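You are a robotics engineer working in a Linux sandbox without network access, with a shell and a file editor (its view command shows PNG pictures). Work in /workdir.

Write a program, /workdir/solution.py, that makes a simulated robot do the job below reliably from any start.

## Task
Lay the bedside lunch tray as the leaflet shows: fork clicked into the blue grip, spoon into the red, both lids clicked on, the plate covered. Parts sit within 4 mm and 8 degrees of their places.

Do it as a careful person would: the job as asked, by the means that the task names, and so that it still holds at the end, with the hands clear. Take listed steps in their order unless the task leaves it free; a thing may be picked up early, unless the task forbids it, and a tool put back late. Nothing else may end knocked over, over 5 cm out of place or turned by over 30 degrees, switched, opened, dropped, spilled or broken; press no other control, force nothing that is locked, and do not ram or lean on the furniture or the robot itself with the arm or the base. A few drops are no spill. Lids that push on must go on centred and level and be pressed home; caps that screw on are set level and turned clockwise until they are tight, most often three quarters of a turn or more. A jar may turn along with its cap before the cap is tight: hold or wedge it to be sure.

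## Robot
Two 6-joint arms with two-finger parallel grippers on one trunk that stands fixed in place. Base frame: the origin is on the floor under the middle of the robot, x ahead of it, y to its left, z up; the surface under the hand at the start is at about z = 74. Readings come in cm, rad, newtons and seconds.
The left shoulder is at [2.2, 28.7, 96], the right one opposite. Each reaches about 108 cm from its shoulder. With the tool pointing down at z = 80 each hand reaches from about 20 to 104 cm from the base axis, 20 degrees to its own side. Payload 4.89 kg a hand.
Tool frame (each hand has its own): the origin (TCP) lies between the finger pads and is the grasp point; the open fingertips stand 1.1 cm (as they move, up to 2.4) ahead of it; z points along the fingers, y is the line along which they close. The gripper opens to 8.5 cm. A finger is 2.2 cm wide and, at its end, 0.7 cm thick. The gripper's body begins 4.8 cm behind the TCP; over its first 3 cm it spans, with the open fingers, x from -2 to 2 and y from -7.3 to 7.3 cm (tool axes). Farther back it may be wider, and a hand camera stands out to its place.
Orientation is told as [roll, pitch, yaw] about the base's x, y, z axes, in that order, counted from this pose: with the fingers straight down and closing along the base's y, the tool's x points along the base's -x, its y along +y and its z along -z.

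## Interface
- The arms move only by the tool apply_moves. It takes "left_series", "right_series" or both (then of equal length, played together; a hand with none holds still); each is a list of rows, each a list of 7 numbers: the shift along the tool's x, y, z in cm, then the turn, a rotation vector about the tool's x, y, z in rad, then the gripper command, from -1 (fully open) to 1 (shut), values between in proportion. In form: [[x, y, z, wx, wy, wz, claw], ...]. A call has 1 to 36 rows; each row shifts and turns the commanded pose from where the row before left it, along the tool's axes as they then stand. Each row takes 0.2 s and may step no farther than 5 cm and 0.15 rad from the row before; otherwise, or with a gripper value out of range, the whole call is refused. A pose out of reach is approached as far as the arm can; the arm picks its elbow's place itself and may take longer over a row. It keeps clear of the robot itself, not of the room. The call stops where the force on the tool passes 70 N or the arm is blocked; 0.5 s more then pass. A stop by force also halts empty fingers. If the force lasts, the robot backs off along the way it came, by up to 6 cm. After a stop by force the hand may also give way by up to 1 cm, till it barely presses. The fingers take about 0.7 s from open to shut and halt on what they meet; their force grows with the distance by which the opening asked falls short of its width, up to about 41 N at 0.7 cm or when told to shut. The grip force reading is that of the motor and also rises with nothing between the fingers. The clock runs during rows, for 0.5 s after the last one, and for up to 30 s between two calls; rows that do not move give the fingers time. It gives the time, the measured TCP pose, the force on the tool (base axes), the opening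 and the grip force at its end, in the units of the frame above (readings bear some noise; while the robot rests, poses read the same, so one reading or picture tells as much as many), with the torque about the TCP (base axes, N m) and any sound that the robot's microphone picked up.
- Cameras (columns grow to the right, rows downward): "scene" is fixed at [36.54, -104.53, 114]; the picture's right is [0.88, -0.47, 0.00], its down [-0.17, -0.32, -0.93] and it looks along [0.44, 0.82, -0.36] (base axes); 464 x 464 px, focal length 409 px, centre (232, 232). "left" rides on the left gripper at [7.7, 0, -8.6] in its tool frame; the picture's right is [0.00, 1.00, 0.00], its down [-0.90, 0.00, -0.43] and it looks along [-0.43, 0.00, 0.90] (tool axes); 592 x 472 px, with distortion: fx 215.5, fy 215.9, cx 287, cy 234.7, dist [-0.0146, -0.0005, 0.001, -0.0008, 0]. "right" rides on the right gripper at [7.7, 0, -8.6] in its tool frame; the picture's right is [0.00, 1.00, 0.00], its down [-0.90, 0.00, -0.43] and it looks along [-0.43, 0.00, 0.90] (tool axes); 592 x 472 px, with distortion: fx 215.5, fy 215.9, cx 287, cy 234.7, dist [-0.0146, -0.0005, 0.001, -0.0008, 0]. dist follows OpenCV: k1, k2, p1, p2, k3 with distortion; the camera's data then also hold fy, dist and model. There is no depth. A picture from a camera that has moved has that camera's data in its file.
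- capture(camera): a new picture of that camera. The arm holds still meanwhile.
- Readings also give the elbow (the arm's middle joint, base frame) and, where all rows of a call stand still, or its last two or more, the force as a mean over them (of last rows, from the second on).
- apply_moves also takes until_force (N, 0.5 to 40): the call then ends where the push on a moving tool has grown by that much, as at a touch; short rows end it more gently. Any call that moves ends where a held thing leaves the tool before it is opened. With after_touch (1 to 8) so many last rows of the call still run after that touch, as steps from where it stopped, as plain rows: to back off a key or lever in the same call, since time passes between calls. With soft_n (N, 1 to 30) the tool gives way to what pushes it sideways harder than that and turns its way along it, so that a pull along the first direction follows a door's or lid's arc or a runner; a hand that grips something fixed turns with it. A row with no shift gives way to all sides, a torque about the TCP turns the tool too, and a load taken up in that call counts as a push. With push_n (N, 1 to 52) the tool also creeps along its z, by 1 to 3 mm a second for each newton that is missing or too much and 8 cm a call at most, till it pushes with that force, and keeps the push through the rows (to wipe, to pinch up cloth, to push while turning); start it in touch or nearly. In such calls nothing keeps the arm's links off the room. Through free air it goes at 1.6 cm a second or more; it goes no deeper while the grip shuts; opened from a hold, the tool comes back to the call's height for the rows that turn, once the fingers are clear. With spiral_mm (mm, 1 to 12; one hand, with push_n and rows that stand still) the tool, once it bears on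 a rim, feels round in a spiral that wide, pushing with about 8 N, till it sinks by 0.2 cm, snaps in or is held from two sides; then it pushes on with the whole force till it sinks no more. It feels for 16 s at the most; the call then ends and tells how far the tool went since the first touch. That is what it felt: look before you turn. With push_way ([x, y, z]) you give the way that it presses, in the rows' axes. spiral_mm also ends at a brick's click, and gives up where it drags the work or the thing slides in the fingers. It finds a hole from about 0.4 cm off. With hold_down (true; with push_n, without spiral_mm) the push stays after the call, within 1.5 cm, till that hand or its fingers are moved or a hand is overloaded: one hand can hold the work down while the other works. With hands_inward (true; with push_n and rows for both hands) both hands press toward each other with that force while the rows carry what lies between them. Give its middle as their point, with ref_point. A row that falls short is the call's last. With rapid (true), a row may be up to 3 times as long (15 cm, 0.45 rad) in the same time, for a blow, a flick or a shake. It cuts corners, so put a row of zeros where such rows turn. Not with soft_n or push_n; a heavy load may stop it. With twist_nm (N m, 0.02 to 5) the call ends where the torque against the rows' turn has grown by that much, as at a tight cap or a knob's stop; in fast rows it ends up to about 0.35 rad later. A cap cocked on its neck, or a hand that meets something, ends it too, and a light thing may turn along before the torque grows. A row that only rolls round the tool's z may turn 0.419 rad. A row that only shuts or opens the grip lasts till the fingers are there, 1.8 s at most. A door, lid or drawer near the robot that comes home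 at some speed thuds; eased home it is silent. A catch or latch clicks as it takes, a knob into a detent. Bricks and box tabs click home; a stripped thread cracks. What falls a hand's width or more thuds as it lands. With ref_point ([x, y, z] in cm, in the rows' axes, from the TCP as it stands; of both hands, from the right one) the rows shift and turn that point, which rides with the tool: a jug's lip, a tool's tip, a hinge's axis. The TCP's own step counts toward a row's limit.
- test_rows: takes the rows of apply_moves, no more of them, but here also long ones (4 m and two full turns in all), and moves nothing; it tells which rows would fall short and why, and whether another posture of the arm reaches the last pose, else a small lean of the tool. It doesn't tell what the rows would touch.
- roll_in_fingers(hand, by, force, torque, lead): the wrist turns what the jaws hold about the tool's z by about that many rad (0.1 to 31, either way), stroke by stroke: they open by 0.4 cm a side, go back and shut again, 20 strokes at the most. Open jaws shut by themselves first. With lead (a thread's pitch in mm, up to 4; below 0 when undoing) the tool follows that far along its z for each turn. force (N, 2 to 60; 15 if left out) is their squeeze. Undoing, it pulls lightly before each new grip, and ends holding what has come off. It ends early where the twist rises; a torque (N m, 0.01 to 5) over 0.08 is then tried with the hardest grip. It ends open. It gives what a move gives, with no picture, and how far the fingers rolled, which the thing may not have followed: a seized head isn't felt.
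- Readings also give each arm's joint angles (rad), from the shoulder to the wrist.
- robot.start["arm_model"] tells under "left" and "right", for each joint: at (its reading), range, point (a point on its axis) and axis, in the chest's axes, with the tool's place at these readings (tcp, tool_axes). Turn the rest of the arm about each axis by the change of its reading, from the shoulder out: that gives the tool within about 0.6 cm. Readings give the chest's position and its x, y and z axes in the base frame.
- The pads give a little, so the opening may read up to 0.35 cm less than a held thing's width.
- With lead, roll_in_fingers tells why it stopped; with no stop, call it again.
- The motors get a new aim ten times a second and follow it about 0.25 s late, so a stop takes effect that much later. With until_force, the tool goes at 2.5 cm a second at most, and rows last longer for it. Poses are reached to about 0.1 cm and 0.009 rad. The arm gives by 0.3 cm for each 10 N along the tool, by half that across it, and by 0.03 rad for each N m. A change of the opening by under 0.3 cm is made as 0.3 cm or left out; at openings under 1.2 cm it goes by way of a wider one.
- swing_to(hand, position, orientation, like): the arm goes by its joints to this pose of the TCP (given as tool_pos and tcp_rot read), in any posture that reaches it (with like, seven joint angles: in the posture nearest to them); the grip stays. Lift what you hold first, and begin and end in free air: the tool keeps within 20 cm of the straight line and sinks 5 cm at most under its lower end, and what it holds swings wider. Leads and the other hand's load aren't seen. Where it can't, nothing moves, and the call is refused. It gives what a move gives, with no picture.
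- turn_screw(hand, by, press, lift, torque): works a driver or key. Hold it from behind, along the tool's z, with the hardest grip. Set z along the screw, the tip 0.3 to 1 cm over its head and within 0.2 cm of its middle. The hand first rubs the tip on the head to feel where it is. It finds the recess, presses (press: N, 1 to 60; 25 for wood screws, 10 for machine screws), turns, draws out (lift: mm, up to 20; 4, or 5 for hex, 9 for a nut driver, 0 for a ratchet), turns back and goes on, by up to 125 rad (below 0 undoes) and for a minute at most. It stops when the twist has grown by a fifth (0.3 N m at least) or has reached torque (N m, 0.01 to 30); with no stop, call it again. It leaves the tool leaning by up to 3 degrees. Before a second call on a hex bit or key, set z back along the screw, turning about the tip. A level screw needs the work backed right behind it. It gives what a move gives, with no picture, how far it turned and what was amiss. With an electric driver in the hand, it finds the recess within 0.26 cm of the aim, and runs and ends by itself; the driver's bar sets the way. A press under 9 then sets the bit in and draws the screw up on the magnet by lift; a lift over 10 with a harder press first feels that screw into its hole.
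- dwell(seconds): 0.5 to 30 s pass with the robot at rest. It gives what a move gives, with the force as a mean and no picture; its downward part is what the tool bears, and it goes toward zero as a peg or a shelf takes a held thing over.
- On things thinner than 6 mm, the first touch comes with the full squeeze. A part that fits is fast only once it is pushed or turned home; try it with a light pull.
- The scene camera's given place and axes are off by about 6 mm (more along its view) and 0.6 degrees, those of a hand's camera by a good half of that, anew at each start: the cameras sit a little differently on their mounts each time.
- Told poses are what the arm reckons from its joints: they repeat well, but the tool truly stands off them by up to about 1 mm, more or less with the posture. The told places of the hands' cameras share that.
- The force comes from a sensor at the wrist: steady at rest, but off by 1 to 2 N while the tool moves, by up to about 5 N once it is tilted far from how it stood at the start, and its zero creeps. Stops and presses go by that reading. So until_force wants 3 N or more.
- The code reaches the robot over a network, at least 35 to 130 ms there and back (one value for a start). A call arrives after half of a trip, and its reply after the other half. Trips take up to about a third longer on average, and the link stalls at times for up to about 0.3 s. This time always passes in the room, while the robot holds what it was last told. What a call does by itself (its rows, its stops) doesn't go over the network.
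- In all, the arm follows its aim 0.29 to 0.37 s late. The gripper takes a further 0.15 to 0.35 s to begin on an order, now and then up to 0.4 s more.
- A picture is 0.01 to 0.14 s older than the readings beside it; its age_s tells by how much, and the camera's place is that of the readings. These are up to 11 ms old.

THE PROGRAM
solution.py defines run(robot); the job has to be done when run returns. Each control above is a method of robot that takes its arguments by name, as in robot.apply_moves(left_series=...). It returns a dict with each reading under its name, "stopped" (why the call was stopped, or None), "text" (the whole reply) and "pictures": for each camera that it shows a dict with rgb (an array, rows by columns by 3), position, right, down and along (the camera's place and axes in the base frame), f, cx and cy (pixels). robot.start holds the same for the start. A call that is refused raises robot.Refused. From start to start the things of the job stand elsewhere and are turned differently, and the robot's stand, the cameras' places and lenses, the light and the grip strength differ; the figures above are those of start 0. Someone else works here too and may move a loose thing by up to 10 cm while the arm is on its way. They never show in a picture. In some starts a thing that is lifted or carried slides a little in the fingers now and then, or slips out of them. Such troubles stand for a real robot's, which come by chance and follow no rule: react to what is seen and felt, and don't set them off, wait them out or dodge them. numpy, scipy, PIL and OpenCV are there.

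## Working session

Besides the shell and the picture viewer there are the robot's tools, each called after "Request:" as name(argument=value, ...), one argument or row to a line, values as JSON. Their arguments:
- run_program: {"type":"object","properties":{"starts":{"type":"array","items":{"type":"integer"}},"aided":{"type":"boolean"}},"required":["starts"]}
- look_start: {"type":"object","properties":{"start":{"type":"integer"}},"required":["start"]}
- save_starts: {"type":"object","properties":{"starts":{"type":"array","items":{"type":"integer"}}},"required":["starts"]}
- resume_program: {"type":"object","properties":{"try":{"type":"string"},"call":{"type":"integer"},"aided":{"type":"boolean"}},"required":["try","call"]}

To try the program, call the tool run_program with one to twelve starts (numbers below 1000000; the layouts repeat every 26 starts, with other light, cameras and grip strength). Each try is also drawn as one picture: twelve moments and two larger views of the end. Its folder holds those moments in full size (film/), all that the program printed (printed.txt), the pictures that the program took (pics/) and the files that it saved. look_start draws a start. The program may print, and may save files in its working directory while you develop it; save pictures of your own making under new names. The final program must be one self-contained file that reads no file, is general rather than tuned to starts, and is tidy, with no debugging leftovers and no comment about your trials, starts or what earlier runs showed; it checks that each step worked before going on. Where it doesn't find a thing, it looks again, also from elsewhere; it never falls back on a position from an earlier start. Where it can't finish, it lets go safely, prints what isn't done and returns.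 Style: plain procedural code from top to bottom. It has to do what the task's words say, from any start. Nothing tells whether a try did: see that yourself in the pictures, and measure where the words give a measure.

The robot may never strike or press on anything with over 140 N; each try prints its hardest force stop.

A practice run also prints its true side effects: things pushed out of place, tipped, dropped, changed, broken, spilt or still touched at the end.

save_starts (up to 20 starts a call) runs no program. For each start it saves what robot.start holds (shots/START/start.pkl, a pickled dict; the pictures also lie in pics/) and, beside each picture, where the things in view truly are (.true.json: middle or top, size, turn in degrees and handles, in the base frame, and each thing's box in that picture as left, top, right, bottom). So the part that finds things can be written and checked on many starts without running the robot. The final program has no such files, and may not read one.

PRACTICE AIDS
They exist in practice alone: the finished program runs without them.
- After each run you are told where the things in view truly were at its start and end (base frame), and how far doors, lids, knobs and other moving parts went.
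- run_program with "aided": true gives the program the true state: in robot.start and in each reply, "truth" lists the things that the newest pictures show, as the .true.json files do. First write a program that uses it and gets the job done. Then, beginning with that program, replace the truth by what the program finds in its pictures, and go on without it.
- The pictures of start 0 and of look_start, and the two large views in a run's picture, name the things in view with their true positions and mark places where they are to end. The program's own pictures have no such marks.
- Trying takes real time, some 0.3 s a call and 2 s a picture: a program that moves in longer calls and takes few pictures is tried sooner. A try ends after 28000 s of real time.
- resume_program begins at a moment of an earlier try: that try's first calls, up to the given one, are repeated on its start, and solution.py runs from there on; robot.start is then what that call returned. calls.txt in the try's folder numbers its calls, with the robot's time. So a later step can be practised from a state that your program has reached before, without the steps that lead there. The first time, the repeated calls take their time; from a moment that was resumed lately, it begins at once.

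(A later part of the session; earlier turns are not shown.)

```bash
cd /workdir; ls; ls dev runs; wc -l src/*.py; cat src/a_model.py
```

```text
dev
pics
runs
shots
solution.py
src
start0
tmp
dev:
ba.py
base0.py
base1.py
build.sh
carve.py
carve2.py
carve3.py
colstat.py
ed.py
fake.py
fit0.py
fit1.py
fitfing.py
geo.py
layouts.py
lib.py
meas.py
ortho.py
ortho2.py
plantest.py
pr.sh
t_cal.py
t_cal2.py
t_col.py
t_err.py
t_find.py
t_leaf.py
t_old.py
t_plan1.py
t_put.py
t_rest.py
t_show.py
t_x.py
tw.py
view.py
wrap.py

runs:
002_start1
004_start0
005_start12
006_start12
007_start12
008_start12
009_start12
010_start12
011_start12
012_start12
013_start12
014_start12
015_start12
016_start12
017_start12
018_start12
019_start0
019_start1
019_start10
019_start11
019_start2
019_start3
019_start4
019_start5
019_start6
019_start7
019_start8
019_start9
020_start0
020_start1
020_start4
  186 src/a_model.py
  184 src/b_plan.py
   92 src/c_move.py
  327 src/d_see.py
  345 src/e_task.py
 1134 total
"""Lay the bedside lunch tray in the order of its leaflet.

Lengths are in cm and poses are 4 x 4 matrices in the base frame. A part's own
frame has z up and its origin under its middle; the tray's x points to the
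diner's right and its y away from the diner. A step that goes wrong raises
RuntimeError, and is then tried again from what the cameras show.
"""
import cv2
import numpy as np
from scipy.ndimage import gaussian_filter1d
from scipy.optimize import least_squares
from scipy.spatial.transform import Rotation

TABLE = 74.0
SIDE = {"left": 1, "right": -1}
OTHER = {"left": "right", "right": "left"}
inv = np.linalg.inv
norm = np.linalg.norm

STATE = {}  # the robot, its newest reading, the jaw commands and camera mounts
WORLD = {}  # name -> pose of every thing that has been found
HELD = {}  # hand -> (name, pose of that part in the tool frame)
LAID = []  # the parts that lie in their places on the tray


# ------------------------------------------------------------------- poses

def pose(x=0.0, y=0.0, z=0.0, yaw=0.0, pitch=0.0, roll=0.0):
    """Make a pose from a position and angles in degrees."""
    result = np.eye(4)
    result[:3, :3] = Rotation.from_euler("xyz", [roll, pitch, yaw], degrees=True).as_matrix()
    result[:3, 3] = x, y, z
    return result


def twist(vector):
    """Make a pose from a shift and a rotation vector."""
    result = pose(*vector[:3])
    result[:3, :3] = Rotation.from_rotvec(vector[3:]).as_matrix()
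    return result


def untwist(frame):
    return np.r_[frame[:3, 3], Rotation.from_matrix(frame[:3, :3]).as_rotvec()]


def place(frames, points):
    """Carry points from one frame, or from each of many, into the base frame."""
    return points @ np.swapaxes(frames[..., :3, :3], -1, -2) + frames[..., None, :3, 3]


def heading(frame):
    return np.degrees(np.arctan2(frame[1, 0], frame[0, 0]))


def distance(first, second):
    return norm(first[:3, 3] - second[:3, 3])


DOWN = pose(pitch=180)


# ------------------------------------------------------------------ shapes

def ring(radius, z, x=0.0, y=0.0):
    angle = np.linspace(0, 2 * np.pi, 49)
    return np.c_[x + radius * np.cos(angle), y + radius * np.sin(angle), np.full(49, z)]


def turned(*profile, x=0.0, y=0.0):
    """Points on a round solid, given as (radius, height) pairs."""
    return np.concatenate([ring(radius, z, x, y) for radius, z in profile])


def block(xs, ys, zs, end=None):
    """Points that fill a box; it tapers if another rectangle ends it."""
    def spread(span):
        return np.linspace(*span, int(abs(span[1] - span[0])) + 2)
    a, b, c = (grid.ravel() for grid in np.meshgrid(spread(xs), spread(ys), spread(zs)))
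    if end is not None:
        share = (c - zs[0]) / (zs[1] - zs[0])
        a = a + share * (end[0][0] + (a - xs[0]) * np.diff(end[0]) / np.diff(xs) - a)
        b = b + share * (end[1][0] + (b - ys[0]) * np.diff(end[1]) / np.diff(ys) - b)
    return np.c_[a, b, c]


FLOOR = 0.7
RINGS = {"plate": (-10.5, -4.0, 6.33), "bowl": (14.6, -8.0, 3.34), "holder": (12.5, 7.8, 3.24),
         "pot": (1.2, 9.8, 2.58), "cup": (-6.2, 9.8, 1.98)}
CRADLES = {"blue grip": 1.8, "red grip": 6.6}
LEAN = pose(roll=-27)
GRIP = [turned((1.3, 0), (1.4, 0.15), (1.4, 9.8), (1.27, 10))]
MOUNDS = (3.2, 1.16), (-2.6, 2.19), (-0.59, -3.35)
HANDLE = block((-0.52, 0.52), (-6.6, 1.6), (0, 0.25))

# Every thing is a list of convex pieces. Cutlery has its origin where it is held.
SOLIDS = {
    "tray": [block((-20, 20), (-14, 14), (0, FLOOR)), block((-18, -11), (9.2, 10.4), (0, 1.6))]
    + [block((-20, 20), (14 * s, 13.3 * s), (0, 1.63)) for s in (1, -1)]
    + [block((20 * s, 19.3 * s), (-14, 14), (0, 1.63)) for s in (1, -1)]
    + [block((x + 1.45 * s, x + 1.8 * s), (y - 0.3, y + 0.3), (0, 2.9))
       for x in CRADLES.values() for s in (1, -1) for y in (-4, -12)],
    "leaflet": [place(LEAN, block((-21, 21), (0, 0.5), (z, z + 2))) for z in range(0, 30, 2)],
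    "rest": [block((-4.2, 4.2), (-5.35, 4.3), (0, 0.6)), block((-4.2, 4.2), (-5.2, -4.3), (0, 1.4))],
    "stand": [block((-3.8, 3.8), (-2, 2), (0, 0.8)), block((-3.4, 3.4), (-0.7, 0.7), (0.8, 2))],
    "blue grip": GRIP,
    "red grip": GRIP,
    "fork": [HANDLE, np.r_[block((-0.52, 0.52), (1.5, 1.6), (0, 0.25)),
                           block((-1.27, 1.27), (2.9, 4.0), (0, 0.25))],
             block((-1.22, 1.22), (4.0, 7.2), (0.2, 0.5))],
    "spoon": [HANDLE, turned((1.65, 0.3), (0.8, -0.2)) * [1, 1.58, 1] + [0, 4.0, 0]],
    "pot": [turned((2.33, 0), (2.6, 4.42))],
    "cup": [turned((1.67, 0), (2.0, 3.02))],
    "card": [block((-3, 3), (-0.2, 0.2), (0, 5))],
    "plate": [turned((6.0, 0), (8.25, 0.9), (8.28, 3.17))]
    + [turned((2.4, 0.7), (2.33, 1.3), (1.85, 2.1), (0.9, 2.75), x=x, y=y) for x, y in MOUNDS],
    "cover": [turned((8.86, 0), (8.86, 0.9), (8.08, 2.0), (1.2, 3.0)), turned((1.2, 3.0), (1.42, 5.4))],
    "bowl": [turned((3.0, 0), (4.2, 2.0), (4.2, 4.7))],
    "bowl lid": [turned((4.56, 0), (4.56, 0.72), (4.28, 1.1)), turned((1.08, 1.1), (1.24, 2.95))],
    "holder": [turned((2.9, 0), (2.9, 5.0))]
    + [block((3.0 * s, 6.1 * s), (-0.4, 0.4), (1.5, 4.8)) for s in (1, -1)],
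    "beaker": [turned((2.45, 0), (2.45, 9.2))],
    "spout lid": [turned((2.82, 0), (2.82, 0.95), (2.6, 1.32)), turned((1.0, 1.3), (0.52, 3.35), y=-2.0) * [1, 0.76, 1]],
}

# How each part is taken; the jaws close along y after a turn by one of the spins.
# width: between the pads; squeeze: opening asked; gap: opening on the way in;
# out, height: where the pads meet the part; depth: how far the tips reach past that;
# floor: lowest height for a fingertip; lean: most tilt of the tool against the part;
# period: turn that leaves the part looking the same.
ALL_ROUND = range(0, 360, 10)
GRASP_KEYS = "width", "squeeze", "gap", "out", "height", "depth", "floor", "lean", "period", "spins"
GRASPS = {name: dict(zip(GRASP_KEYS, row)) for name, row in {
    "blue grip": (2.8, 0.0, 3.9, 0.0, 5.2, 0.8, 0.0, 110, 10, ALL_ROUND),
    "red grip": (2.8, 0.0, 3.9, 0.0, 5.2, 0.8, 0.0, 110, 10, ALL_ROUND),
    "fork": (1.0, 0.0, 3.0, 0.0, 0.1, 0.55, -0.6, 10, 360, (90,)),
    "spoon": (1.0, 0.0, 3.0, 0.0, 0.1, 0.55, -0.6, 10, 360, (90,)),
    "pot": (5.05, 4.7, 7.0, 0.0, 4.0, 2.0, 1.6, 50, 10, ALL_ROUND),
    "cup": (3.85, 3.5, 5.8, 0.0, 2.7, 1.5, 1.0, 50, 10, ALL_ROUND),
    "card": (6.0, 5.65, 7.6, 0.0, 3.5, 1.3, 1.7, 50, 360, (90, 270)),
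    "plate": (0.5, 0.0, 2.4, 8.1, 2.6, 1.4, 1.2, 20, 360, ALL_ROUND),
    "cover": (2.9, 0.0, 5.2, 0.0, 5.1, 1.6, 3.4, 40, 10, ALL_ROUND),
    "bowl": (0.45, 0.0, 2.4, 4.0, 4.3, 1.3, 3.0, 40, 10, ALL_ROUND),
    "bowl lid": (2.5, 0.0, 4.8, 0.0, 2.7, 1.3, 1.35, 50, 10, ALL_ROUND),
    "holder": (5.8, 0.0, 7.6, 0.0, 3.6, 1.4, 1.6, 50, 180, (0, 180)),
    "beaker": (4.9, 0.0, 6.8, 0.0, 7.6, 1.5, 5.4, 50, 10, ALL_ROUND),
    "spout lid": (5.6, 0.0, 7.4, 0.0, 1.0, 0.75, 0.25, 20, 360, ALL_ROUND),
}.items()}

# The leaflet's steps in order: part -> (what it goes on, its pose there, how deep it sinks in).
STEPS = {
    "blue grip": ("tray", pose(CRADLES["blue grip"], -13.1, 2.6, roll=-90), 1.5),
    "red grip": ("tray", pose(CRADLES["red grip"], -13.1, 2.6, roll=-90), 1.5),
    "fork": ("blue grip", pose(0, 0.12, 11.6, roll=90), 5.0),
    "spoon": ("red grip", pose(0, 0.12, 11.6, roll=90), 5.0),
    "pot": ("tray", pose(*RINGS["pot"][:2], FLOOR), 0.5),
    "cup": ("tray", pose(*RINGS["cup"][:2], FLOOR), 0.5),
    "card": ("tray", pose(-14.5, 9.8, FLOOR), 0.9),
    "plate": ("tray", pose(*RINGS["plate"][:2], FLOOR), 0.5),
    "cover": ("plate", pose(z=2.4), 0.8),
    "bowl": ("tray", pose(*RINGS["bowl"][:2], FLOOR), 0.5),
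    "bowl lid": ("bowl", pose(z=4.2), 0.5),
    "holder": ("tray", pose(*RINGS["holder"][:2], FLOOR), 0.5),
    "beaker": ("holder", pose(z=0.4), 4.6),
    "spout lid": ("beaker", pose(z=8.4), 0.8),
}
CUTLERY = ("fork", "spoon")
# Lids that click on: the height of the face that is pressed, and how far the click lowers them.
LIDS = {"bowl lid": (1.1, 0.2), "spout lid": (1.3, 0.2)}


def tip_ahead(width):
    """How far the fingertips stand ahead of the TCP at this opening."""
    return np.sqrt(5.7 ** 2 - (width / 2 - 0.6) ** 2) - 3.3


def hand_pieces(width):
    """The gripper in its tool frame: two fingers, two linkages, body, cable block, camera."""
    half, tip = width / 2, tip_ahead(width)
    finger = np.r_[block((-1.1, 1.1), (half, half + 0.7), (tip, tip - 4.15)),
                   block((-0.7, 0.7), (half + 0.7, half + 1.15), (tip - 1.2, tip - 4.15))]
    linkage = block((-1.4, 1.4), (half + 0.2, half + 3.0), (tip - 4.15, -8.5), ((-2, 2), (1.0, 7.2)))
    body = np.r_[block((-2, 2), (-2.4, 2.4), (-4.8, -8.5)), turned((3.9, -8.8), (3.9, -13))[::3]]
    return [finger, finger * [1, -1, 1], linkage, linkage * [1, -1, 1], body,
            block((-5.6, -3), (-2.2, 2.2), (-7.5, -12.6)), block((6.3, 8.4), (-2.2, 2.2), (-7.8, -11.6), ((4.0, 10.2), (-2.2, 2.2)))]
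```

```bash
cd /workdir; cat src/b_plan.py src/c_move.py
```

```text
# ---------------------------------------------------------------- planning

CELL, CORNER, CELLS = 0.2, np.array([20.0, -90.0]), np.array([620, 900])
MARGINS = np.array([0.0, 0.05, 0.2, 0.6, 1.0, 1.6, 2.4])
BALL = np.array([p for p in np.ndindex(3, 3, 3) if p != (1, 1, 1)]) - 1.0
BALL /= norm(BALL, axis=1, keepdims=True)


def tool(hand):
    """The measured pose of a hand's TCP."""
    reading = STATE["reading"]
    return pose(*reading[hand + "_tool_pos"], *np.degrees(reading[hand + "_tcp_rot"])[::-1]) @ DOWN


def opening(hand):
    return STATE["reading"][hand + "_grip_width"]


def arm(hand, tools):
    """Solve the arm for many tool poses: points along its links, spare reach and wrist roll."""
    side, base = SIDE[hand], STATE["shoulder"][hand]
    ahead = tools[:, :3, 2]
    wrist = tools[:, :3, 3] - 24.22 * ahead
    x, y = (wrist - base)[:, :2].T
    azimuth = np.arctan2(y, x) + side * np.arcsin(np.minimum(13.4 / np.hypot(x, y), 1))
    out = np.c_[np.cos(azimuth), np.sin(azimuth), 0 * azimuth]
    across = np.cross([0, 0, 1], out)
    axis = np.cross(ahead, across)
    bend = norm(axis, axis=1)
    axis /= bend[:, None] + 1e-9
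    knuckle = wrist - 10 * axis
    far, high = ((knuckle - base) * out).sum(1), knuckle[:, 2] - base[2]
    span = np.hypot(far, high)
    rise = np.arctan2(high, far) + np.arccos(np.clip((42.5 ** 2 + span ** 2 - 39.2 ** 2) / (85 * span), -1, 1))
    elbow = base + 42.5 * (np.cos(rise)[:, None] * out + np.sin(rise)[:, None] * [0, 0, 1])
    links = [wrist + k * ahead for k in (-3, 4, 9)] + [knuckle + k * axis for k in (-3, 5)]
    links += [knuckle + side * k * across for k in (6, 13)]
    links += [knuckle + side * 12.7 * across + k * (elbow - knuckle - side * 12.7 * across)
              for k in (0.15, 0.3, 0.45, 0.6, 0.8, 1.0)]
    roll = np.degrees(np.arctan2((axis * tools[:, :3, 1]).sum(1), -(axis * tools[:, :3, 0]).sum(1)))
    spare = np.where((bend > 0.4) & (far > 22) & (np.abs(roll) < 168), 81.7 - span, -1.0)
    return np.stack(links, 1), spare, roll


def arm_pieces(hand, frame):
    """A whole arm as convex pieces, with room for the robot's own collision check."""
    links = arm(hand, frame[None])[0][0]
    pieces = [place(frame, piece) for piece in hand_pieces(opening(hand))]
    return ([(piece[:, None] + 1.5 * BALL).reshape(-1, 3) for piece in pieces]
            + [centre + 8.0 * BALL for centre in links])


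def relief(hand, skip=(), extra=()):
    """Height maps of all that stands in this hand's way, widened by each of the margins."""
    pieces = [place(frame, piece) for name, frame in WORLD.items() if name not in skip
              for piece in SOLIDS[name]]
    pieces += arm_pieces(OTHER[hand], tool(OTHER[hand])) + list(extra)
    heights = np.full(CELLS, TABLE, np.float32)
    for piece in sorted(pieces, key=lambda points: points[:, 2].max()):
        cells = np.round((piece[:, 1::-1] - CORNER[::-1]) / CELL).astype(np.int32)
        cv2.fillConvexPoly(heights, cv2.convexHull(cells), float(piece[:, 2].max()))
    sizes = 2 * np.round(MARGINS[1:] / CELL).astype(int) + 1
    return np.stack([cv2.dilate(heights, cv2.getStructuringElement(cv2.MORPH_ELLIPSE, (size, size)))
                     for size in sizes])


def headroom(maps, points):
    """Least height of each set of points over each of the maps."""
    cells = np.clip(np.round((points[..., :2] - CORNER) / CELL).astype(int), 0, CELLS - 1)
    return (points[..., 2] - maps[:, cells[..., 0], cells[..., 1]]).min(-1)


def arm_points(links):
    return (links[:, :, None] + 5.0 * BALL[BALL[:, 2] <= 0]).reshape(len(links), -1, 3)


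def strain(hand, tools, width, maps):
    """Cost of standing at each tool pose; infinite if out of reach or touching anything."""
    links, spare, roll = arm(hand, tools)
    cost = np.full(len(tools), np.inf)
    ok = (spare > 0.6) & (tools[:, 2, 2] < -0.4)
    if ok.any():
        pieces = hand_pieces(width)
        fingers, body, limb = (
            MARGINS[(headroom(maps, points) > least).sum(0)] for points, least in (
                (place(tools[ok], np.concatenate(pieces[:2])), 0.1),
                (place(tools[ok], np.concatenate(pieces[2:])), 0.35), (arm_points(links[ok]), 1.5)))
        cost[ok] = np.where((fingers > 0) & (body > 0.5) & (limb > 1.5),
                            0.8 / (fingers + 0.1) + 1.5 / (body + 0.05) + 1.5 / spare[ok]
                            + 0.5 * (roll[ok] / 150) ** 4, np.inf)
    return cost


def backed_off(tools, share=1.0):
    """The pose from which the hand looks at its target and starts its approach."""
    return pose(z=4.0 * share) @ tools @ pose(z=-3.5 * share)


def approach_strain(hand, tools, width, maps):
    cost = strain(hand, tools, width, maps)
    for share in (0.4, 1.0):
        ok = np.isfinite(cost)
        cost[ok] += 0.2 * strain(hand, backed_off(tools[ok], share), width, maps)
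    return cost


def blend(start, end, shares, winding=0):
    """Poses between two poses. The turn about the vertical is taken apart, so loads stay level."""
    x, y, z, w = Rotation.from_matrix(end[:3, :3] @ start[:3, :3].T).as_quat()
    turn = (np.degrees(2 * np.arctan2(z, w)) + 180) % 360 - 180 + 360 * winding
    tip = Rotation.from_matrix((pose(yaw=-turn) @ end)[:3, :3] @ start[:3, :3].T).as_rotvec()
    frames = np.tile(np.eye(4), (len(shares), 1, 1))
    turns = Rotation.from_rotvec(np.outer(shares, [0, 0, np.radians(turn)]))
    frames[:, :3, :3] = (turns * Rotation.from_rotvec(np.outer(shares, tip))).as_matrix() @ start[:3, :3]
    frames[:, :3, 3] = start[:3, 3] + np.outer(shares, end[:3, 3] - start[:3, 3])
    return frames


def route(hand, start, end, width, maps, load=()):
    """Poses that lead up, across and down again, clear of everything; None if there is no way."""
    cloud = np.concatenate(hand_pieces(width) + list(load))
    shares = np.linspace(0, 1, 41)
    homeward = np.r_[(STATE["shoulder"][hand] - (start[:3, 3] + end[:3, 3]) / 2)[:2], 0]
    best, best_cost = None, np.inf
    for winding in (0, 1, -1):
        for bow in (0, 6, 14, 24):
            frames = blend(start, end, shares, winding)
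            frames[:, :3, 3] += bow * np.outer(np.sin(np.pi * shares) ** 2, homeward / norm(homeward))
            links, _, roll = arm(hand, frames)
            if np.abs(np.diff(roll)).max() > 90:
                continue
            points = np.concatenate([place(frames, cloud), arm_points(links)], 1)
            needed = frames[:, 2, 3] + 1.8 - headroom(maps[-2:-1], points)[0]
            frames[:, 2, 3] = np.maximum(frames[:, 2, 3], needed.max())
            path = np.concatenate([start[None], frames, end[None]])
            cost = norm(np.diff(path[:, :3, 3], axis=0) * [1, 1, 3], axis=1).sum()
            if cost < best_cost and arm(hand, frames)[1].min() > 0.3:
                best, best_cost = path, cost
            if best is not None and needed.max() < TABLE + 22:
                return best
    return best


def grasp_pose(spec, spin, lean, out):
    """Tool pose, in the part's frame, that puts the pads on the part."""
    slant = np.radians(min(abs(lean), 80))
    depth = min(spec["depth"], (spec["height"] - spec["floor"] - 1.1 * np.sin(slant)) / np.cos(slant))
    return (pose(yaw=spin) @ pose(0, out, spec["height"], pitch=lean) @ DOWN
            @ pose(z=depth - tip_ahead(spec["width"])))


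def plan(name, goal, hands=("left", "right")):
    """Choose a hand and a grasp that suit both ends of a transfer.

    Gives (hand, grasp in the part's frame, turn of the part at the goal), or None.
    """
    spec = GRASPS[name]
    options = np.array([(spin, lean, out) for spin in spec["spins"]
                        for lean in range(-spec["lean"], spec["lean"] + 1, 10)
                        for out in {spec["out"], -spec["out"]}])
    grasps = np.array([grasp_pose(spec, *option) for option in options])
    spins, leans, outs = options.T
    turns = spins[None] - spins[:, None]
    alike = (turns % spec["period"] == 0) & (leans == leans[:, None]) & (outs == outs[:, None])
    takes, puts = WORLD[name] @ grasps, goal @ grasps
    swing = np.arccos(np.clip(takes[:, :3, 1] @ puts[:, :3, 1].T, -1, 1))
    choices = []
    for hand in hands:
        maps = relief(hand, skip=[name])
        here = approach_strain(hand, takes, spec["gap"], maps)
        there = approach_strain(hand, puts, spec["width"] + 0.8, maps)
        here += 4 * (1 + takes[:, 2, 2]) + 2 * np.maximum(takes[:, 2, 0], 0)
        there += 4 * (1 + puts[:, 2, 2]) + 4 * np.abs(puts[:, 2, 1])
        costs = np.where(alike, here[:, None] + there + 0.15 * swing, np.inf)
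        for take in np.argsort(costs.min(1))[:12]:
            if np.isfinite(costs[take].min()):
                choices.append((costs[take].min(), hand, take, costs[take].argmin(), maps))
    for _, hand, take, put, maps in sorted(choices, key=lambda choice: choice[0]):
        load = [place(inv(grasps[take]), piece) for piece in SOLIDS[name]]
        if route(hand, takes[take], puts[put], spec["width"], maps, load) is not None:
            return hand, grasps[take], pose(yaw=turns[take, put])
    return None


# ------------------------------------------------------------------ motion

def send(hand, rows, **options):
    """Play rows of (shift, turn) on one hand and keep the reading."""
    series = [[float(value) for value in row] + [STATE["claw"][hand]] for row in rows]
    STATE["reading"] = STATE["robot"].apply_moves(**{hand + "_series": series}, **options)
    for holder, (name, in_tool) in HELD.items():
        WORLD[name] = tool(holder) @ in_tool
    return STATE["reading"]["stopped"]


def follow(hand, path, step=3.5, **options):
    """Move through the poses of a path, in rows of at most step cm; give the reason of a stop."""
    legs = np.array([untwist(inv(a) @ b) for a, b in zip(path, path[1:])])
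    marks = np.r_[0, np.cumsum(np.maximum(norm(legs[:, :3], axis=1) / step,
                                          norm(legs[:, 3:], axis=1) / 0.12) + 1e-6)]
    frames = []
    for mark in np.linspace(0, marks[-1], int(marks[-1]) + 2):
        leg = min(np.searchsorted(marks, mark, "right"), len(legs)) - 1
        frames.append(path[leg] @ twist(legs[leg] * (mark - marks[leg]) / (marks[leg + 1] - marks[leg])))
    rows = [untwist(inv(a) @ b) for a, b in zip(frames, frames[1:])]
    if not options:
        rows.append(np.zeros(6))
    for first in range(0, len(rows), 36):
        stopped = send(hand, rows[first:first + 36], **options)
        if stopped:
            return stopped
    return None


def move(hand, end, step=2.0, **options):
    return follow(hand, [tool(hand), end], step, **options)


def settle(hand, end):
    """Move to a pose through free air and work off what the arm falls short of it."""
    for _ in range(4):
        error = untwist(inv(tool(hand)) @ end)
        if norm(error[:3]) < 0.035 and norm(error[3:]) < 0.006:
            return
        if move(hand, end):
            raise RuntimeError("the %s hand was stopped" % hand)
    if distance(tool(hand), end) > 0.5:
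        raise RuntimeError("the %s hand does not get to its place" % hand)


def travel(hand, end):
    """Go to a pose over whatever stands between."""
    name, in_tool = HELD.get(hand, (None, None))
    load = [place(in_tool, piece) for piece in SOLIDS.get(name, ())]
    path = route(hand, tool(hand), end, opening(hand), relief(hand, skip=[name]), load)
    if path is None:
        raise RuntimeError("no free way for the %s hand" % hand)
    if follow(hand, path, 2.5 if name else 4.0) or distance(tool(hand), end) > 3:
        raise RuntimeError("the %s hand was stopped on its way" % hand)


def jaws(hand, width):
    """Ask for an opening and wait till the fingers stand."""
    claw = float(np.clip(1 - width / 4.25, -1, 1))
    if claw != STATE["claw"][hand]:
        STATE["claw"][hand] = claw
        send(hand, np.zeros((2, 6)))


def park(hand):
    """Take a hand to its own side, high and out of the other's way."""
    end = pose(46, 50 * SIDE[hand], 103) @ DOWN
    if distance(tool(hand), end) > 2:
        travel(hand, end)


def begin(robot):
    for table in (STATE, WORLD, HELD, LAID):
        table.clear()
    start = robot.start
    STATE.update(robot=robot, reading=start, claw={}, shoulder={}, mount={})
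    for hand in SIDE:
        STATE["claw"][hand] = -1.0
        STATE["mount"][hand] = np.eye(4)
        STATE["shoulder"][hand] = np.add(start["chest position"], start["arm_model"][hand]["point"][0])


CAMERA = np.array([[0, -0.9027, -0.4303, 7.685], [1, 0, 0, 0], [0, -0.4303, 0.9027, -8.566], [0, 0, 0, 1]])


def viewpoint(target, away, yaw, lean):
    """Tool pose whose camera has the target in the free part of its picture, that far away."""
    sight = CAMERA[:3, 3] + away * np.array([-0.14, 0, 0.99])
    return pose(*target, yaw, lean) @ DOWN @ pose(*-sight)
```

```bash
cd /workdir; cat src/d_see.py
```

```text
# ------------------------------------------------------------------ vision

def chain(*corners):
    return np.array(corners, float)


def mirrored(z, *half):
    """A closed flat outline from its right half."""
    points = np.array([(x, y, z) for x, y in half], float)
    return np.r_[points, points[::-1] * [-1, 1, 1], points[:1]]


def around(radius, z, x=0.0, y=0.0):
    return ring(radius, z, x, y)[:48:8]


# Edges that show from any side above, besides a thing's silhouette.
LINES = {
    "tray": [chain((20 * s, -11.5, 1.6), (20 * s, 11.5, 1.6)) for s in (1, -1)]
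    + [chain((-17.5, 14, 1.6), (17.5, 14, 1.6)), chain((-17.5, -14, 1.6), (-3, -14, 1.6)),
       chain((12, -14, 1.6), (17.5, -14, 1.6))],
    "leaflet": [place(LEAN, chain((-21, 0, 29.7), (-21, 0, 0), (21, 0, 0), (21, 0, 29.7), (-21, 0, 29.7)))],
    "rest": [chain((4.2, 2.5, 0.6), (4.2, -5.2, 0.6)), chain((-4.2, 2.5, 0.6), (-4.2, -5.2, 0.6)),
             chain((-4.2, -5.3, 1.4), (4.2, -5.3, 1.4))]
    + [chain((x, -6.1, 1.6), (x, 1.7, 1.6)) for x in (-3.02, -1.98, 1.98, 3.02)],
    "blue grip": [ring(1.27, 10), ring(0.62, 10)],
    "red grip": [ring(1.27, 10), ring(0.62, 10)],
    "fork": [mirrored(0.2, (0.52, -6.6), (0.52, 1.5), (1.27, 2.9), (1.27, 4.0))]
    + [chain((x + s, 4.2, 0.3), (x + s, 7.2, 0.6)) for x in (-1.08, -0.36, 0.36, 1.08) for s in (-0.12, 0.12)],
    "spoon": [chain((0.52, 1.3, 0.2), (0.52, -6.6, 0.2), (-0.52, -6.6, 0.2), (-0.52, 1.3, 0.2)),
              ring(1.68, 0.3) * [1, 1.55, 1] + [0, 4.0, 0]],
    "pot": [ring(2.6, 4.42)],
    "cup": [ring(2.0, 3.02), ring(1.68, 3.02)],
    "card": [chain((-3, 0, 1.3), (-3, 0, 5), (3, 0, 5), (3, 0, 1.3))],
    "plate": [ring(8.28, 3.17), ring(7.82, 3.2)] + [ring(2.33, 1.3, x, y) for x, y in MOUNDS],
    "cover": [ring(8.8, 0.7)],
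    "bowl": [ring(4.2, 4.7), ring(3.77, 4.7)],
    "bowl lid": [ring(4.55, 0.7)],
    "holder": [ring(2.9, 5.0), ring(2.53, 5.0)]
    + [chain((3.1 * s, y, 4.5), (5.6 * s, y, 4.5)) for s in (1, -1) for y in (-0.4, 0.4)],
    "beaker": [ring(2.45, 9.17), ring(2.08, 9.17)],
    "spout lid": [ring(2.8, 0.9), ring(0.52, 3.35, y=-2.0) * [1, 0.76, 1], ring(1.0, 1.3, y=-2.0) * [1, 0.76, 1]],
}
# Which of those lines are true edges; the others only stand in for the silhouette in a first search.
RIMS = {"card": slice(0), "cover": slice(0), "bowl lid": slice(0), "plate": slice(2), "spout lid": slice(1, 2)}
RIDGES = [ring(radius, 1.2, x, y) for x, y, radius in RINGS.values()]

# Hue and its leeway in degrees, least and most saturation.
COLOURS = {"red": (-1, 9, 0.55, 1), "maroon": (-10, 20, 0.17, 0.6), "orange": (29, 8, 0.42, 1),
           "yellow": (52, 10, 0.4, 1), "green": (72, 17, 0.3, 1), "blue": (223, 10, 0.47, 1),
           "tan": (32, 7, 0.2, 0.42), "brown": (26, 6, 0.35, 0.65), "pale": (0, 180, 0, 0.27)}
SPINE = chain(*((0, 0, z) for z in (1, 3, 5, 7, 9)))

# Points of each thing that show a known colour.
SPOTS = {
    "tray": {"tan": block((-17, 17), (-11, 11), (FLOOR, FLOOR))[::71]},
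    "leaflet": {"pale": place(LEAN, block((-20, 20), (0, 0), (1, 28))[::211])},
    "rest": {"brown": chain(*((0, y, 0.6) for y in (-4.7, -2, 1, 3))),
             "pale": chain(*((x, y, 1.6) for x in (-2.5, 2.5) for y in (-4, -1, 3, 4.5)))},
    "blue grip": {"blue": SPINE},
    "red grip": {"red": SPINE},
    "fork": {"pale": chain(*((0, y, 0.2) for y in (-5, -3, -1, 1, 3)))},
    "spoon": {"pale": chain(*((0, y, 0.2) for y in (-5, -3, -1, 1, 3)))},
    "pot": {"orange": around(1.6, 3.2)},
    "cup": {"pale": around(1.2, 2.0)},
    "card": {"yellow": chain(*((x, 0, z) for x in (-2.3, 0, 2.3) for z in (2, 4.5)))},
    "plate": {"red": around(7.2, 2.0), "green": around(1, 2, *MOUNDS[0]), "orange": around(1, 2, *MOUNDS[1])},
    "cover": {"maroon": np.r_[around(7.5, 1.8), around(3.5, 2.5)]},
    "bowl": {"green": around(1.4, 3.3), "pale": around(4.0, 4.7)},
    "bowl lid": {"maroon": around(3.4, 1.0)},
    "holder": {"blue": np.r_[around(2.0, 3.5), [(x, 0, 4.4) for x in (-5.3, -4, 4, 5.3)]]},
    "beaker": {"pale": SPINE},
    "spout lid": {"blue": around(2.0, 1.0)},
}


def photograph(hand):
    """Take a picture with a hand's camera and prepare it for matching."""
    picture = STATE["robot"].capture(camera=hand)["pictures"][hand]
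    told = pose(*picture["position"])
    told[:3, :3] = np.c_[picture["right"], picture["down"], picture["along"]]
    rgb = picture["rgb"].astype(np.float32)
    red, green, blue = cv2.split(rgb)
    tone = cv2.merge([(red + green + blue) / 3, red - blue, 1.2 * green - 0.6 * (red + blue)])
    smooth = cv2.GaussianBlur(tone, (0, 0), 0.8)
    dx, dy = (cv2.Sobel(smooth, -1, a, 1 - a, scale=0.125) / (smooth[..., :1] + 40) for a in (1, 0))
    power = (dx * dx + dy * dy).sum(2)
    noise = float(np.sqrt(np.median(power)))
    grain = np.dstack([(dx * dx - dy * dy).sum(2), 2 * (dx * dy).sum(2)]) / (power + (2 * noise + 0.01) ** 2)[..., None]
    nominal = tool(hand) @ CAMERA
    hands = [place(tool(side), piece) for side in SIDE for piece in hand_pieces(opening(side))[:5 if side == hand else 7]]
    return {"hand": hand, "hands": hands,
            "camera": nominal @ twist(untwist(inv(nominal) @ told) / 2),
            "focal": np.array([picture["f"], picture["fy"]]), "middle": np.array([picture["cx"], picture["cy"]]) - 0.5,
            "lens": picture["dist"], "tone": tone, "grain": grain, "noise": noise,
            "hsv": cv2.cvtColor(cv2.GaussianBlur(rgb, (0, 0), 1) / 255, cv2.COLOR_RGB2HSV)}


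def camera_of(view):
    return view["camera"] @ STATE["mount"][view["hand"]]


def project(view, points, camera=None):
    """Pixels of base-frame points; points behind or far beside the camera fall outside the picture."""
    camera = camera_of(view) if camera is None else camera
    local = (points - camera[:3, 3]) @ camera[:3, :3]
    depth = np.maximum(local[..., 2], 0.05)
    x, y = local[..., 0] / depth, local[..., 1] / depth
    k1, k2, p1, p2, k3 = view["lens"]
    square = np.minimum(x * x + y * y, 5)
    gain = 1 + square * (k1 + square * (k2 + square * k3)) + 2 * np.clip(p1 * y + p2 * x, -0.1, 0.1)
    return np.stack([x * gain + p2 * square, y * gain + p1 * square], -1) * view["focal"] + view["middle"]


def lookup(image, pixels):
    """Values of an image at pixels; its border stands for all that lies outside."""
    columns = np.clip(pixels[..., 0] + 0.5, 0, image.shape[1] - 1).astype(int)
    return image[np.clip(pixels[..., 1] + 0.5, 0, image.shape[0] - 1).astype(int), columns]


def screen(view, name):
    """For each pixel, the height below which a point of this thing may be hidden there."""
    held = [part for part, _ in HELD.values()]
    pieces = [(piece, np.inf) for piece in view["hands"]]
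    pieces += [(piece, piece[:, 2].max() - 0.8) for other, frame in WORLD.items()
               if other not in (name, "tray", "rest", "stand") and name not in held
               for piece in (place(frame, piece) for piece in SOLIDS[other])]
    camera = camera_of(view)
    image = np.zeros(view["tone"].shape[:2], np.float32)
    for piece, top in sorted(pieces, key=lambda pair: pair[1]):
        piece = piece[(piece - camera[:3, 3]) @ camera[:3, 2] > 0.5]
        if len(piece):
            hull = cv2.convexHull(np.round(project(view, piece)).astype(np.int32))
            cv2.fillConvexPoly(image, hull, float(min(top, 1e3)))
    image[[0, -1]] = image[:, [0, -1]] = image[380:] = 1e3
    return cv2.dilate(image, np.ones((5, 5)))


def sample(lines, spacing):
    """Evenly spaced points on polylines, and a second point just ahead of each."""
    pairs = []
    for line in lines:
        marks = np.r_[0, np.cumsum(norm(np.diff(line, axis=0), axis=1))]
        count = max(2, int(marks[-1] / spacing))
        at = (np.arange(count) + 0.5) * marks[-1] / count + np.array([[0], [0.01]])
        pairs.append(np.stack([np.interp(at, marks, line[:, axis]) for axis in range(3)], -1))
    return np.concatenate(pairs, 1)


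def spacing_for(name, count):
    return sum(norm(np.diff(line, axis=0), axis=1).sum() for line in LINES[name]) / count


def outline(name, frame, view):
    """The edges of a thing as this view should show them, as polylines in its own frame."""
    if name in ("tray", "leaflet", "rest", "fork", "spoon"):
        return LINES[name]
    lines = LINES[name][RIMS.get(name, slice(None))]
    for piece in SOLIDS[name][:1 if name == "holder" else None]:
        hull = cv2.convexHull(project(view, place(frame, piece)).astype(np.float32), returnPoints=False)[:, 0]
        lines = lines + [piece[np.r_[hull, hull[0]]]]
    return lines


def tint(view, colour):
    """How much each pixel looks like a colour, from 0 to 1."""
    if colour not in view:
        hue, leeway, least, most = COLOURS[colour]
        off = np.abs((view["hsv"][..., 0] - hue + 180) % 360 - 180) - leeway
        saturation = view["hsv"][..., 1]
        view[colour] = np.clip(1 - np.maximum(off / 8, np.maximum(least - saturation, saturation - most) / 0.12), 0, 1)
    return view[colour]


def colour_score(name, views, screens, frame, shifts):
    """Share of a thing's spots that show their colour, for each shift of its pose."""
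    shares = []
    for colour, spots in SPOTS[name].items():
        points = place(frame, spots) + shifts[:, None]
        total, seen = 0.0, 0.0
        for view, hidden in zip(views, screens):
            pixels = project(view, points)
            free = lookup(hidden, pixels) < points[..., 2]
            total, seen = total + (lookup(tint(view, colour), pixels) * free).sum(1), seen + free.sum(1)
        shares.append((total + 0.3) / (seen + 1))
    return np.mean(shares, 0)


def scan(name, views, screens, frames, radius, step):
    """Shift each of the poses over a grid; give the best separate fits, best first."""
    line = np.arange(-int(radius / step), int(radius / step) + 1) * step
    shifts = np.stack(np.meshgrid(line, line, [0.0]), -1).reshape(-1, 3)
    model = sample(LINES[name] + (RIDGES if name == "tray" else []), spacing_for(name, 32))
    grains = [cv2.GaussianBlur(view["grain"], (0, 0), np.clip(110 * step / (camera_of(view)[2, 3] - TABLE), 0.5, 5))
              for view in views]
    scores = np.zeros((len(frames), len(shifts)))
    for frame, score in zip(frames, scores):
        colour = colour_score(name, views, screens, frame, shifts)
        for other in WORLD.keys() - {name, "tray", "rest", "stand"}:
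            colour[norm((frame[:3, 3] + shifts - WORLD[other][:3, 3]) * [1, 1, 4], axis=1) < 2] = 0
        keep = colour > max(0.33, 0.6 * colour.max())
        points = place(frame, model)[:, None] + shifts[keep, None]
        total, seen = 0.0, 0.0
        for view, hidden, grain in zip(views, screens, grains):
            pixels, ahead = project(view, points)
            dx, dy = np.moveaxis(ahead - pixels, -1, 0)
            edge = lookup(grain, pixels)
            edge = ((dy * dy - dx * dx) * edge[..., 0] - 2 * dx * dy * edge[..., 1]) / (dx * dx + dy * dy + 1e-12)
            free = lookup(hidden, pixels) < points[0, ..., 2]
            total, seen = total + (edge * free).sum(1), seen + free.sum(1)
        score[keep] = colour[keep] * total / (seen + 12)
    fits = []
    while len(fits) < 4 and scores.max() > 0:
        which, where = np.unravel_index(scores.argmax(), scores.shape)
        fits.append(pose(*shifts[where]) @ frames[which])
        scores[:, norm(shifts - shifts[where], axis=1) < 1.5] = 0
    return fits


def match(view, hidden, frame, model, window, ridge):
    """Find the picture's edge (or bright ridge) nearest to each model point, across its line.

    Gives the visible points, the pixels found, the normals there, weights and offsets in pixels.
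    """
    points = place(frame, model)
    pixels, ahead = project(view, points)
    free = lookup(hidden, pixels) < points[0, :, 2]
    points, pixels, along = points[0, free], pixels[free], (ahead - pixels)[free]
    along /= norm(along, axis=1, keepdims=True) + 1e-12
    across = along[:, ::-1] * [1, -1]
    camera = camera_of(view)
    scale = view["focal"][0] / ((points - camera[:3, 3]) @ camera[:3, 2])
    stretch = np.maximum(scale / 10, 1) if ridge else np.ones(len(points))
    steps = np.arange(-24, 25) * 0.5
    offsets = steps * stretch[:, None]
    grid = (pixels[:, None, None] + offsets[..., None, None] * across[:, None, None]
            + np.arange(-2, 3)[:, None] * along[:, None, None]).astype(np.float32)
    if len(points) == 0:
        return model[0, free], pixels, across, scale, scale
    profile = cv2.remap(view["tone"], grid.reshape(len(points), -1, 2), None, cv2.INTER_LINEAR)
    profile = profile.reshape(len(points), len(steps), 5, 3).mean(2)
    if ridge:
        strength = -12 * gaussian_filter1d(np.log(profile[..., 0] + 10), 2.6, order=2, mode="nearest")
    else:
        strength = 2 * norm(gaussian_filter1d(profile, 1.5, 1, order=1, mode="nearest"), axis=2)
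        strength /= profile[:, 16:33, :1].mean(1) + 40
    left, middle, right = strength[:, :-2], strength[:, 1:-1], strength[:, 2:]
    peaks = (middle > left) & (middle >= right) & (lookup(hidden, grid[:, 1:-1, 2]) < points[:, 2:])
    spots = offsets[:, 1:-1] + 0.25 * stretch[:, None] * (left - right) / np.minimum(left - 2 * middle + right, -1e-9)
    weights = peaks * np.maximum(middle, 0) ** 2 / (middle ** 2 + (1.5 * view["noise"] + 0.012) ** 2)
    reach = np.maximum(window * scale, 1.0)[:, None]
    best = np.arange(len(points)), np.argmax(weights * np.abs(middle) ** 0.3 * np.exp(-0.5 * (spots / reach) ** 2), 1)
    weights = weights[best] * (np.abs(spots[best]) < 3 * reach[:, 0])
    found = np.where(weights > 0, spots[best], 0)
    return model[0, free], pixels + found[:, None] * across, across, weights, found


def polish(name, views, screens, frame, spread, pivot=None, mount_spread=(0,) * 6, windows=(0.35, 0.2, 0.1, 0.05)):
    """Fit a pose to the edges; give it with the share of its visible edges that were found.

    spread says how far it may be off (shift, turn) along the pivot's axes; mount_spread
    says the same of the cameras, whose mounts are then fitted too.
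    """
    pivot = pose(*frame[:3, 3]) if pivot is None else pivot
    spread = np.r_[spread, mount_spread, mount_spread].astype(float)
    free = np.flatnonzero(spread)
    mounts, change = dict(STATE["mount"]), np.zeros(18)

    def changed(values):
        return (pivot @ twist(values[:6]) @ inv(pivot) @ frame,
                {hand: mounts[hand] @ twist(values[6 + 6 * k:12 + 6 * k]) for k, hand in enumerate(SIDE)})

    def misfit(values):
        trial, trial_mounts = changed(values)
        return np.concatenate([
            ((project(view, place(trial, points), view["camera"] @ trial_mounts[view["hand"]]) - found) * across).sum(1)
            for view, (points, found, across, _, _) in matches])

    for window in windows:
        current, STATE["mount"] = changed(change)
        matches = []
        for view, hidden in zip(views, screens):
            model = sample(outline(name, current, view), spacing_for(name, 90 if name == "tray" else 50))
            matches.append((view, match(view, hidden, current, model, window, False)))
            if name == "tray":
                matches.append((view, match(view, hidden, current, sample(RIDGES, 0.6), window, True)))
        weights = np.concatenate([found[3] for _, found in matches])
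        for _ in range(3):
            errors = misfit(change)
            slopes = np.stack([misfit(change + 1e-4 * np.eye(18)[k]) - errors for k in free], 1) / 1e-4
            trust = weights / (1 + (errors / (0.5 + 6 * window)) ** 2)
            change[free] -= np.linalg.solve((slopes.T * trust) @ slopes + np.diag(spread[free] ** -2),
                                            (slopes.T * trust) @ errors + change[free] / spread[free] ** 2)
    current, STATE["mount"] = changed(change)
    return current, (weights * np.exp(-0.5 * misfit(change) ** 2)).sum() / (len(weights) + 10)


TURNS = {"tray": range(0, 360, 4), "leaflet": range(-110, -69, 4), "fork": range(0, 360, 6), "spoon": range(0, 360, 6),
         "rest": range(0, 360, 10), "card": range(-180, 0, 10), "plate": range(0, 360, 20), "holder": range(0, 180, 10),
         "spout lid": range(0, 360, 15)}


def standing(name):
    """How far the pose of a thing on its feet may be off."""
    return 0.5, 0.5, 0, 0, 0, 0.15 if name in TURNS else 0


def fit(name, views, frame, spread, **options):
    """Fit a pose to pictures; give it with a grade from 0 to 1."""
    screens = [screen(view, name) for view in views]
    frame, edges = polish(name, views, screens, frame, spread, **options)
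    return frame, edges * colour_score(name, views, screens, frame, np.zeros((1, 3)))[0]


def find(name, views, frames, radius, step):
    """Search round the given poses; give the best pose and a grade from 0 to 1."""
    screens = [screen(view, name) for view in views]
    best, grade = None, 0.0
    for rough in scan(name, views, screens, frames, radius, step):
        turns = [rough @ pose(yaw=yaw) for yaw in ((-4, -2, 0, 2, 4) if name in TURNS else (0,))]
        for closer in scan(name, views, screens, turns, 1.4 * step, step / 3)[:1]:
            frame, score = fit(name, views, closer, standing(name))
            if score > grade:
                best, grade = frame, score
    return best, grade
```

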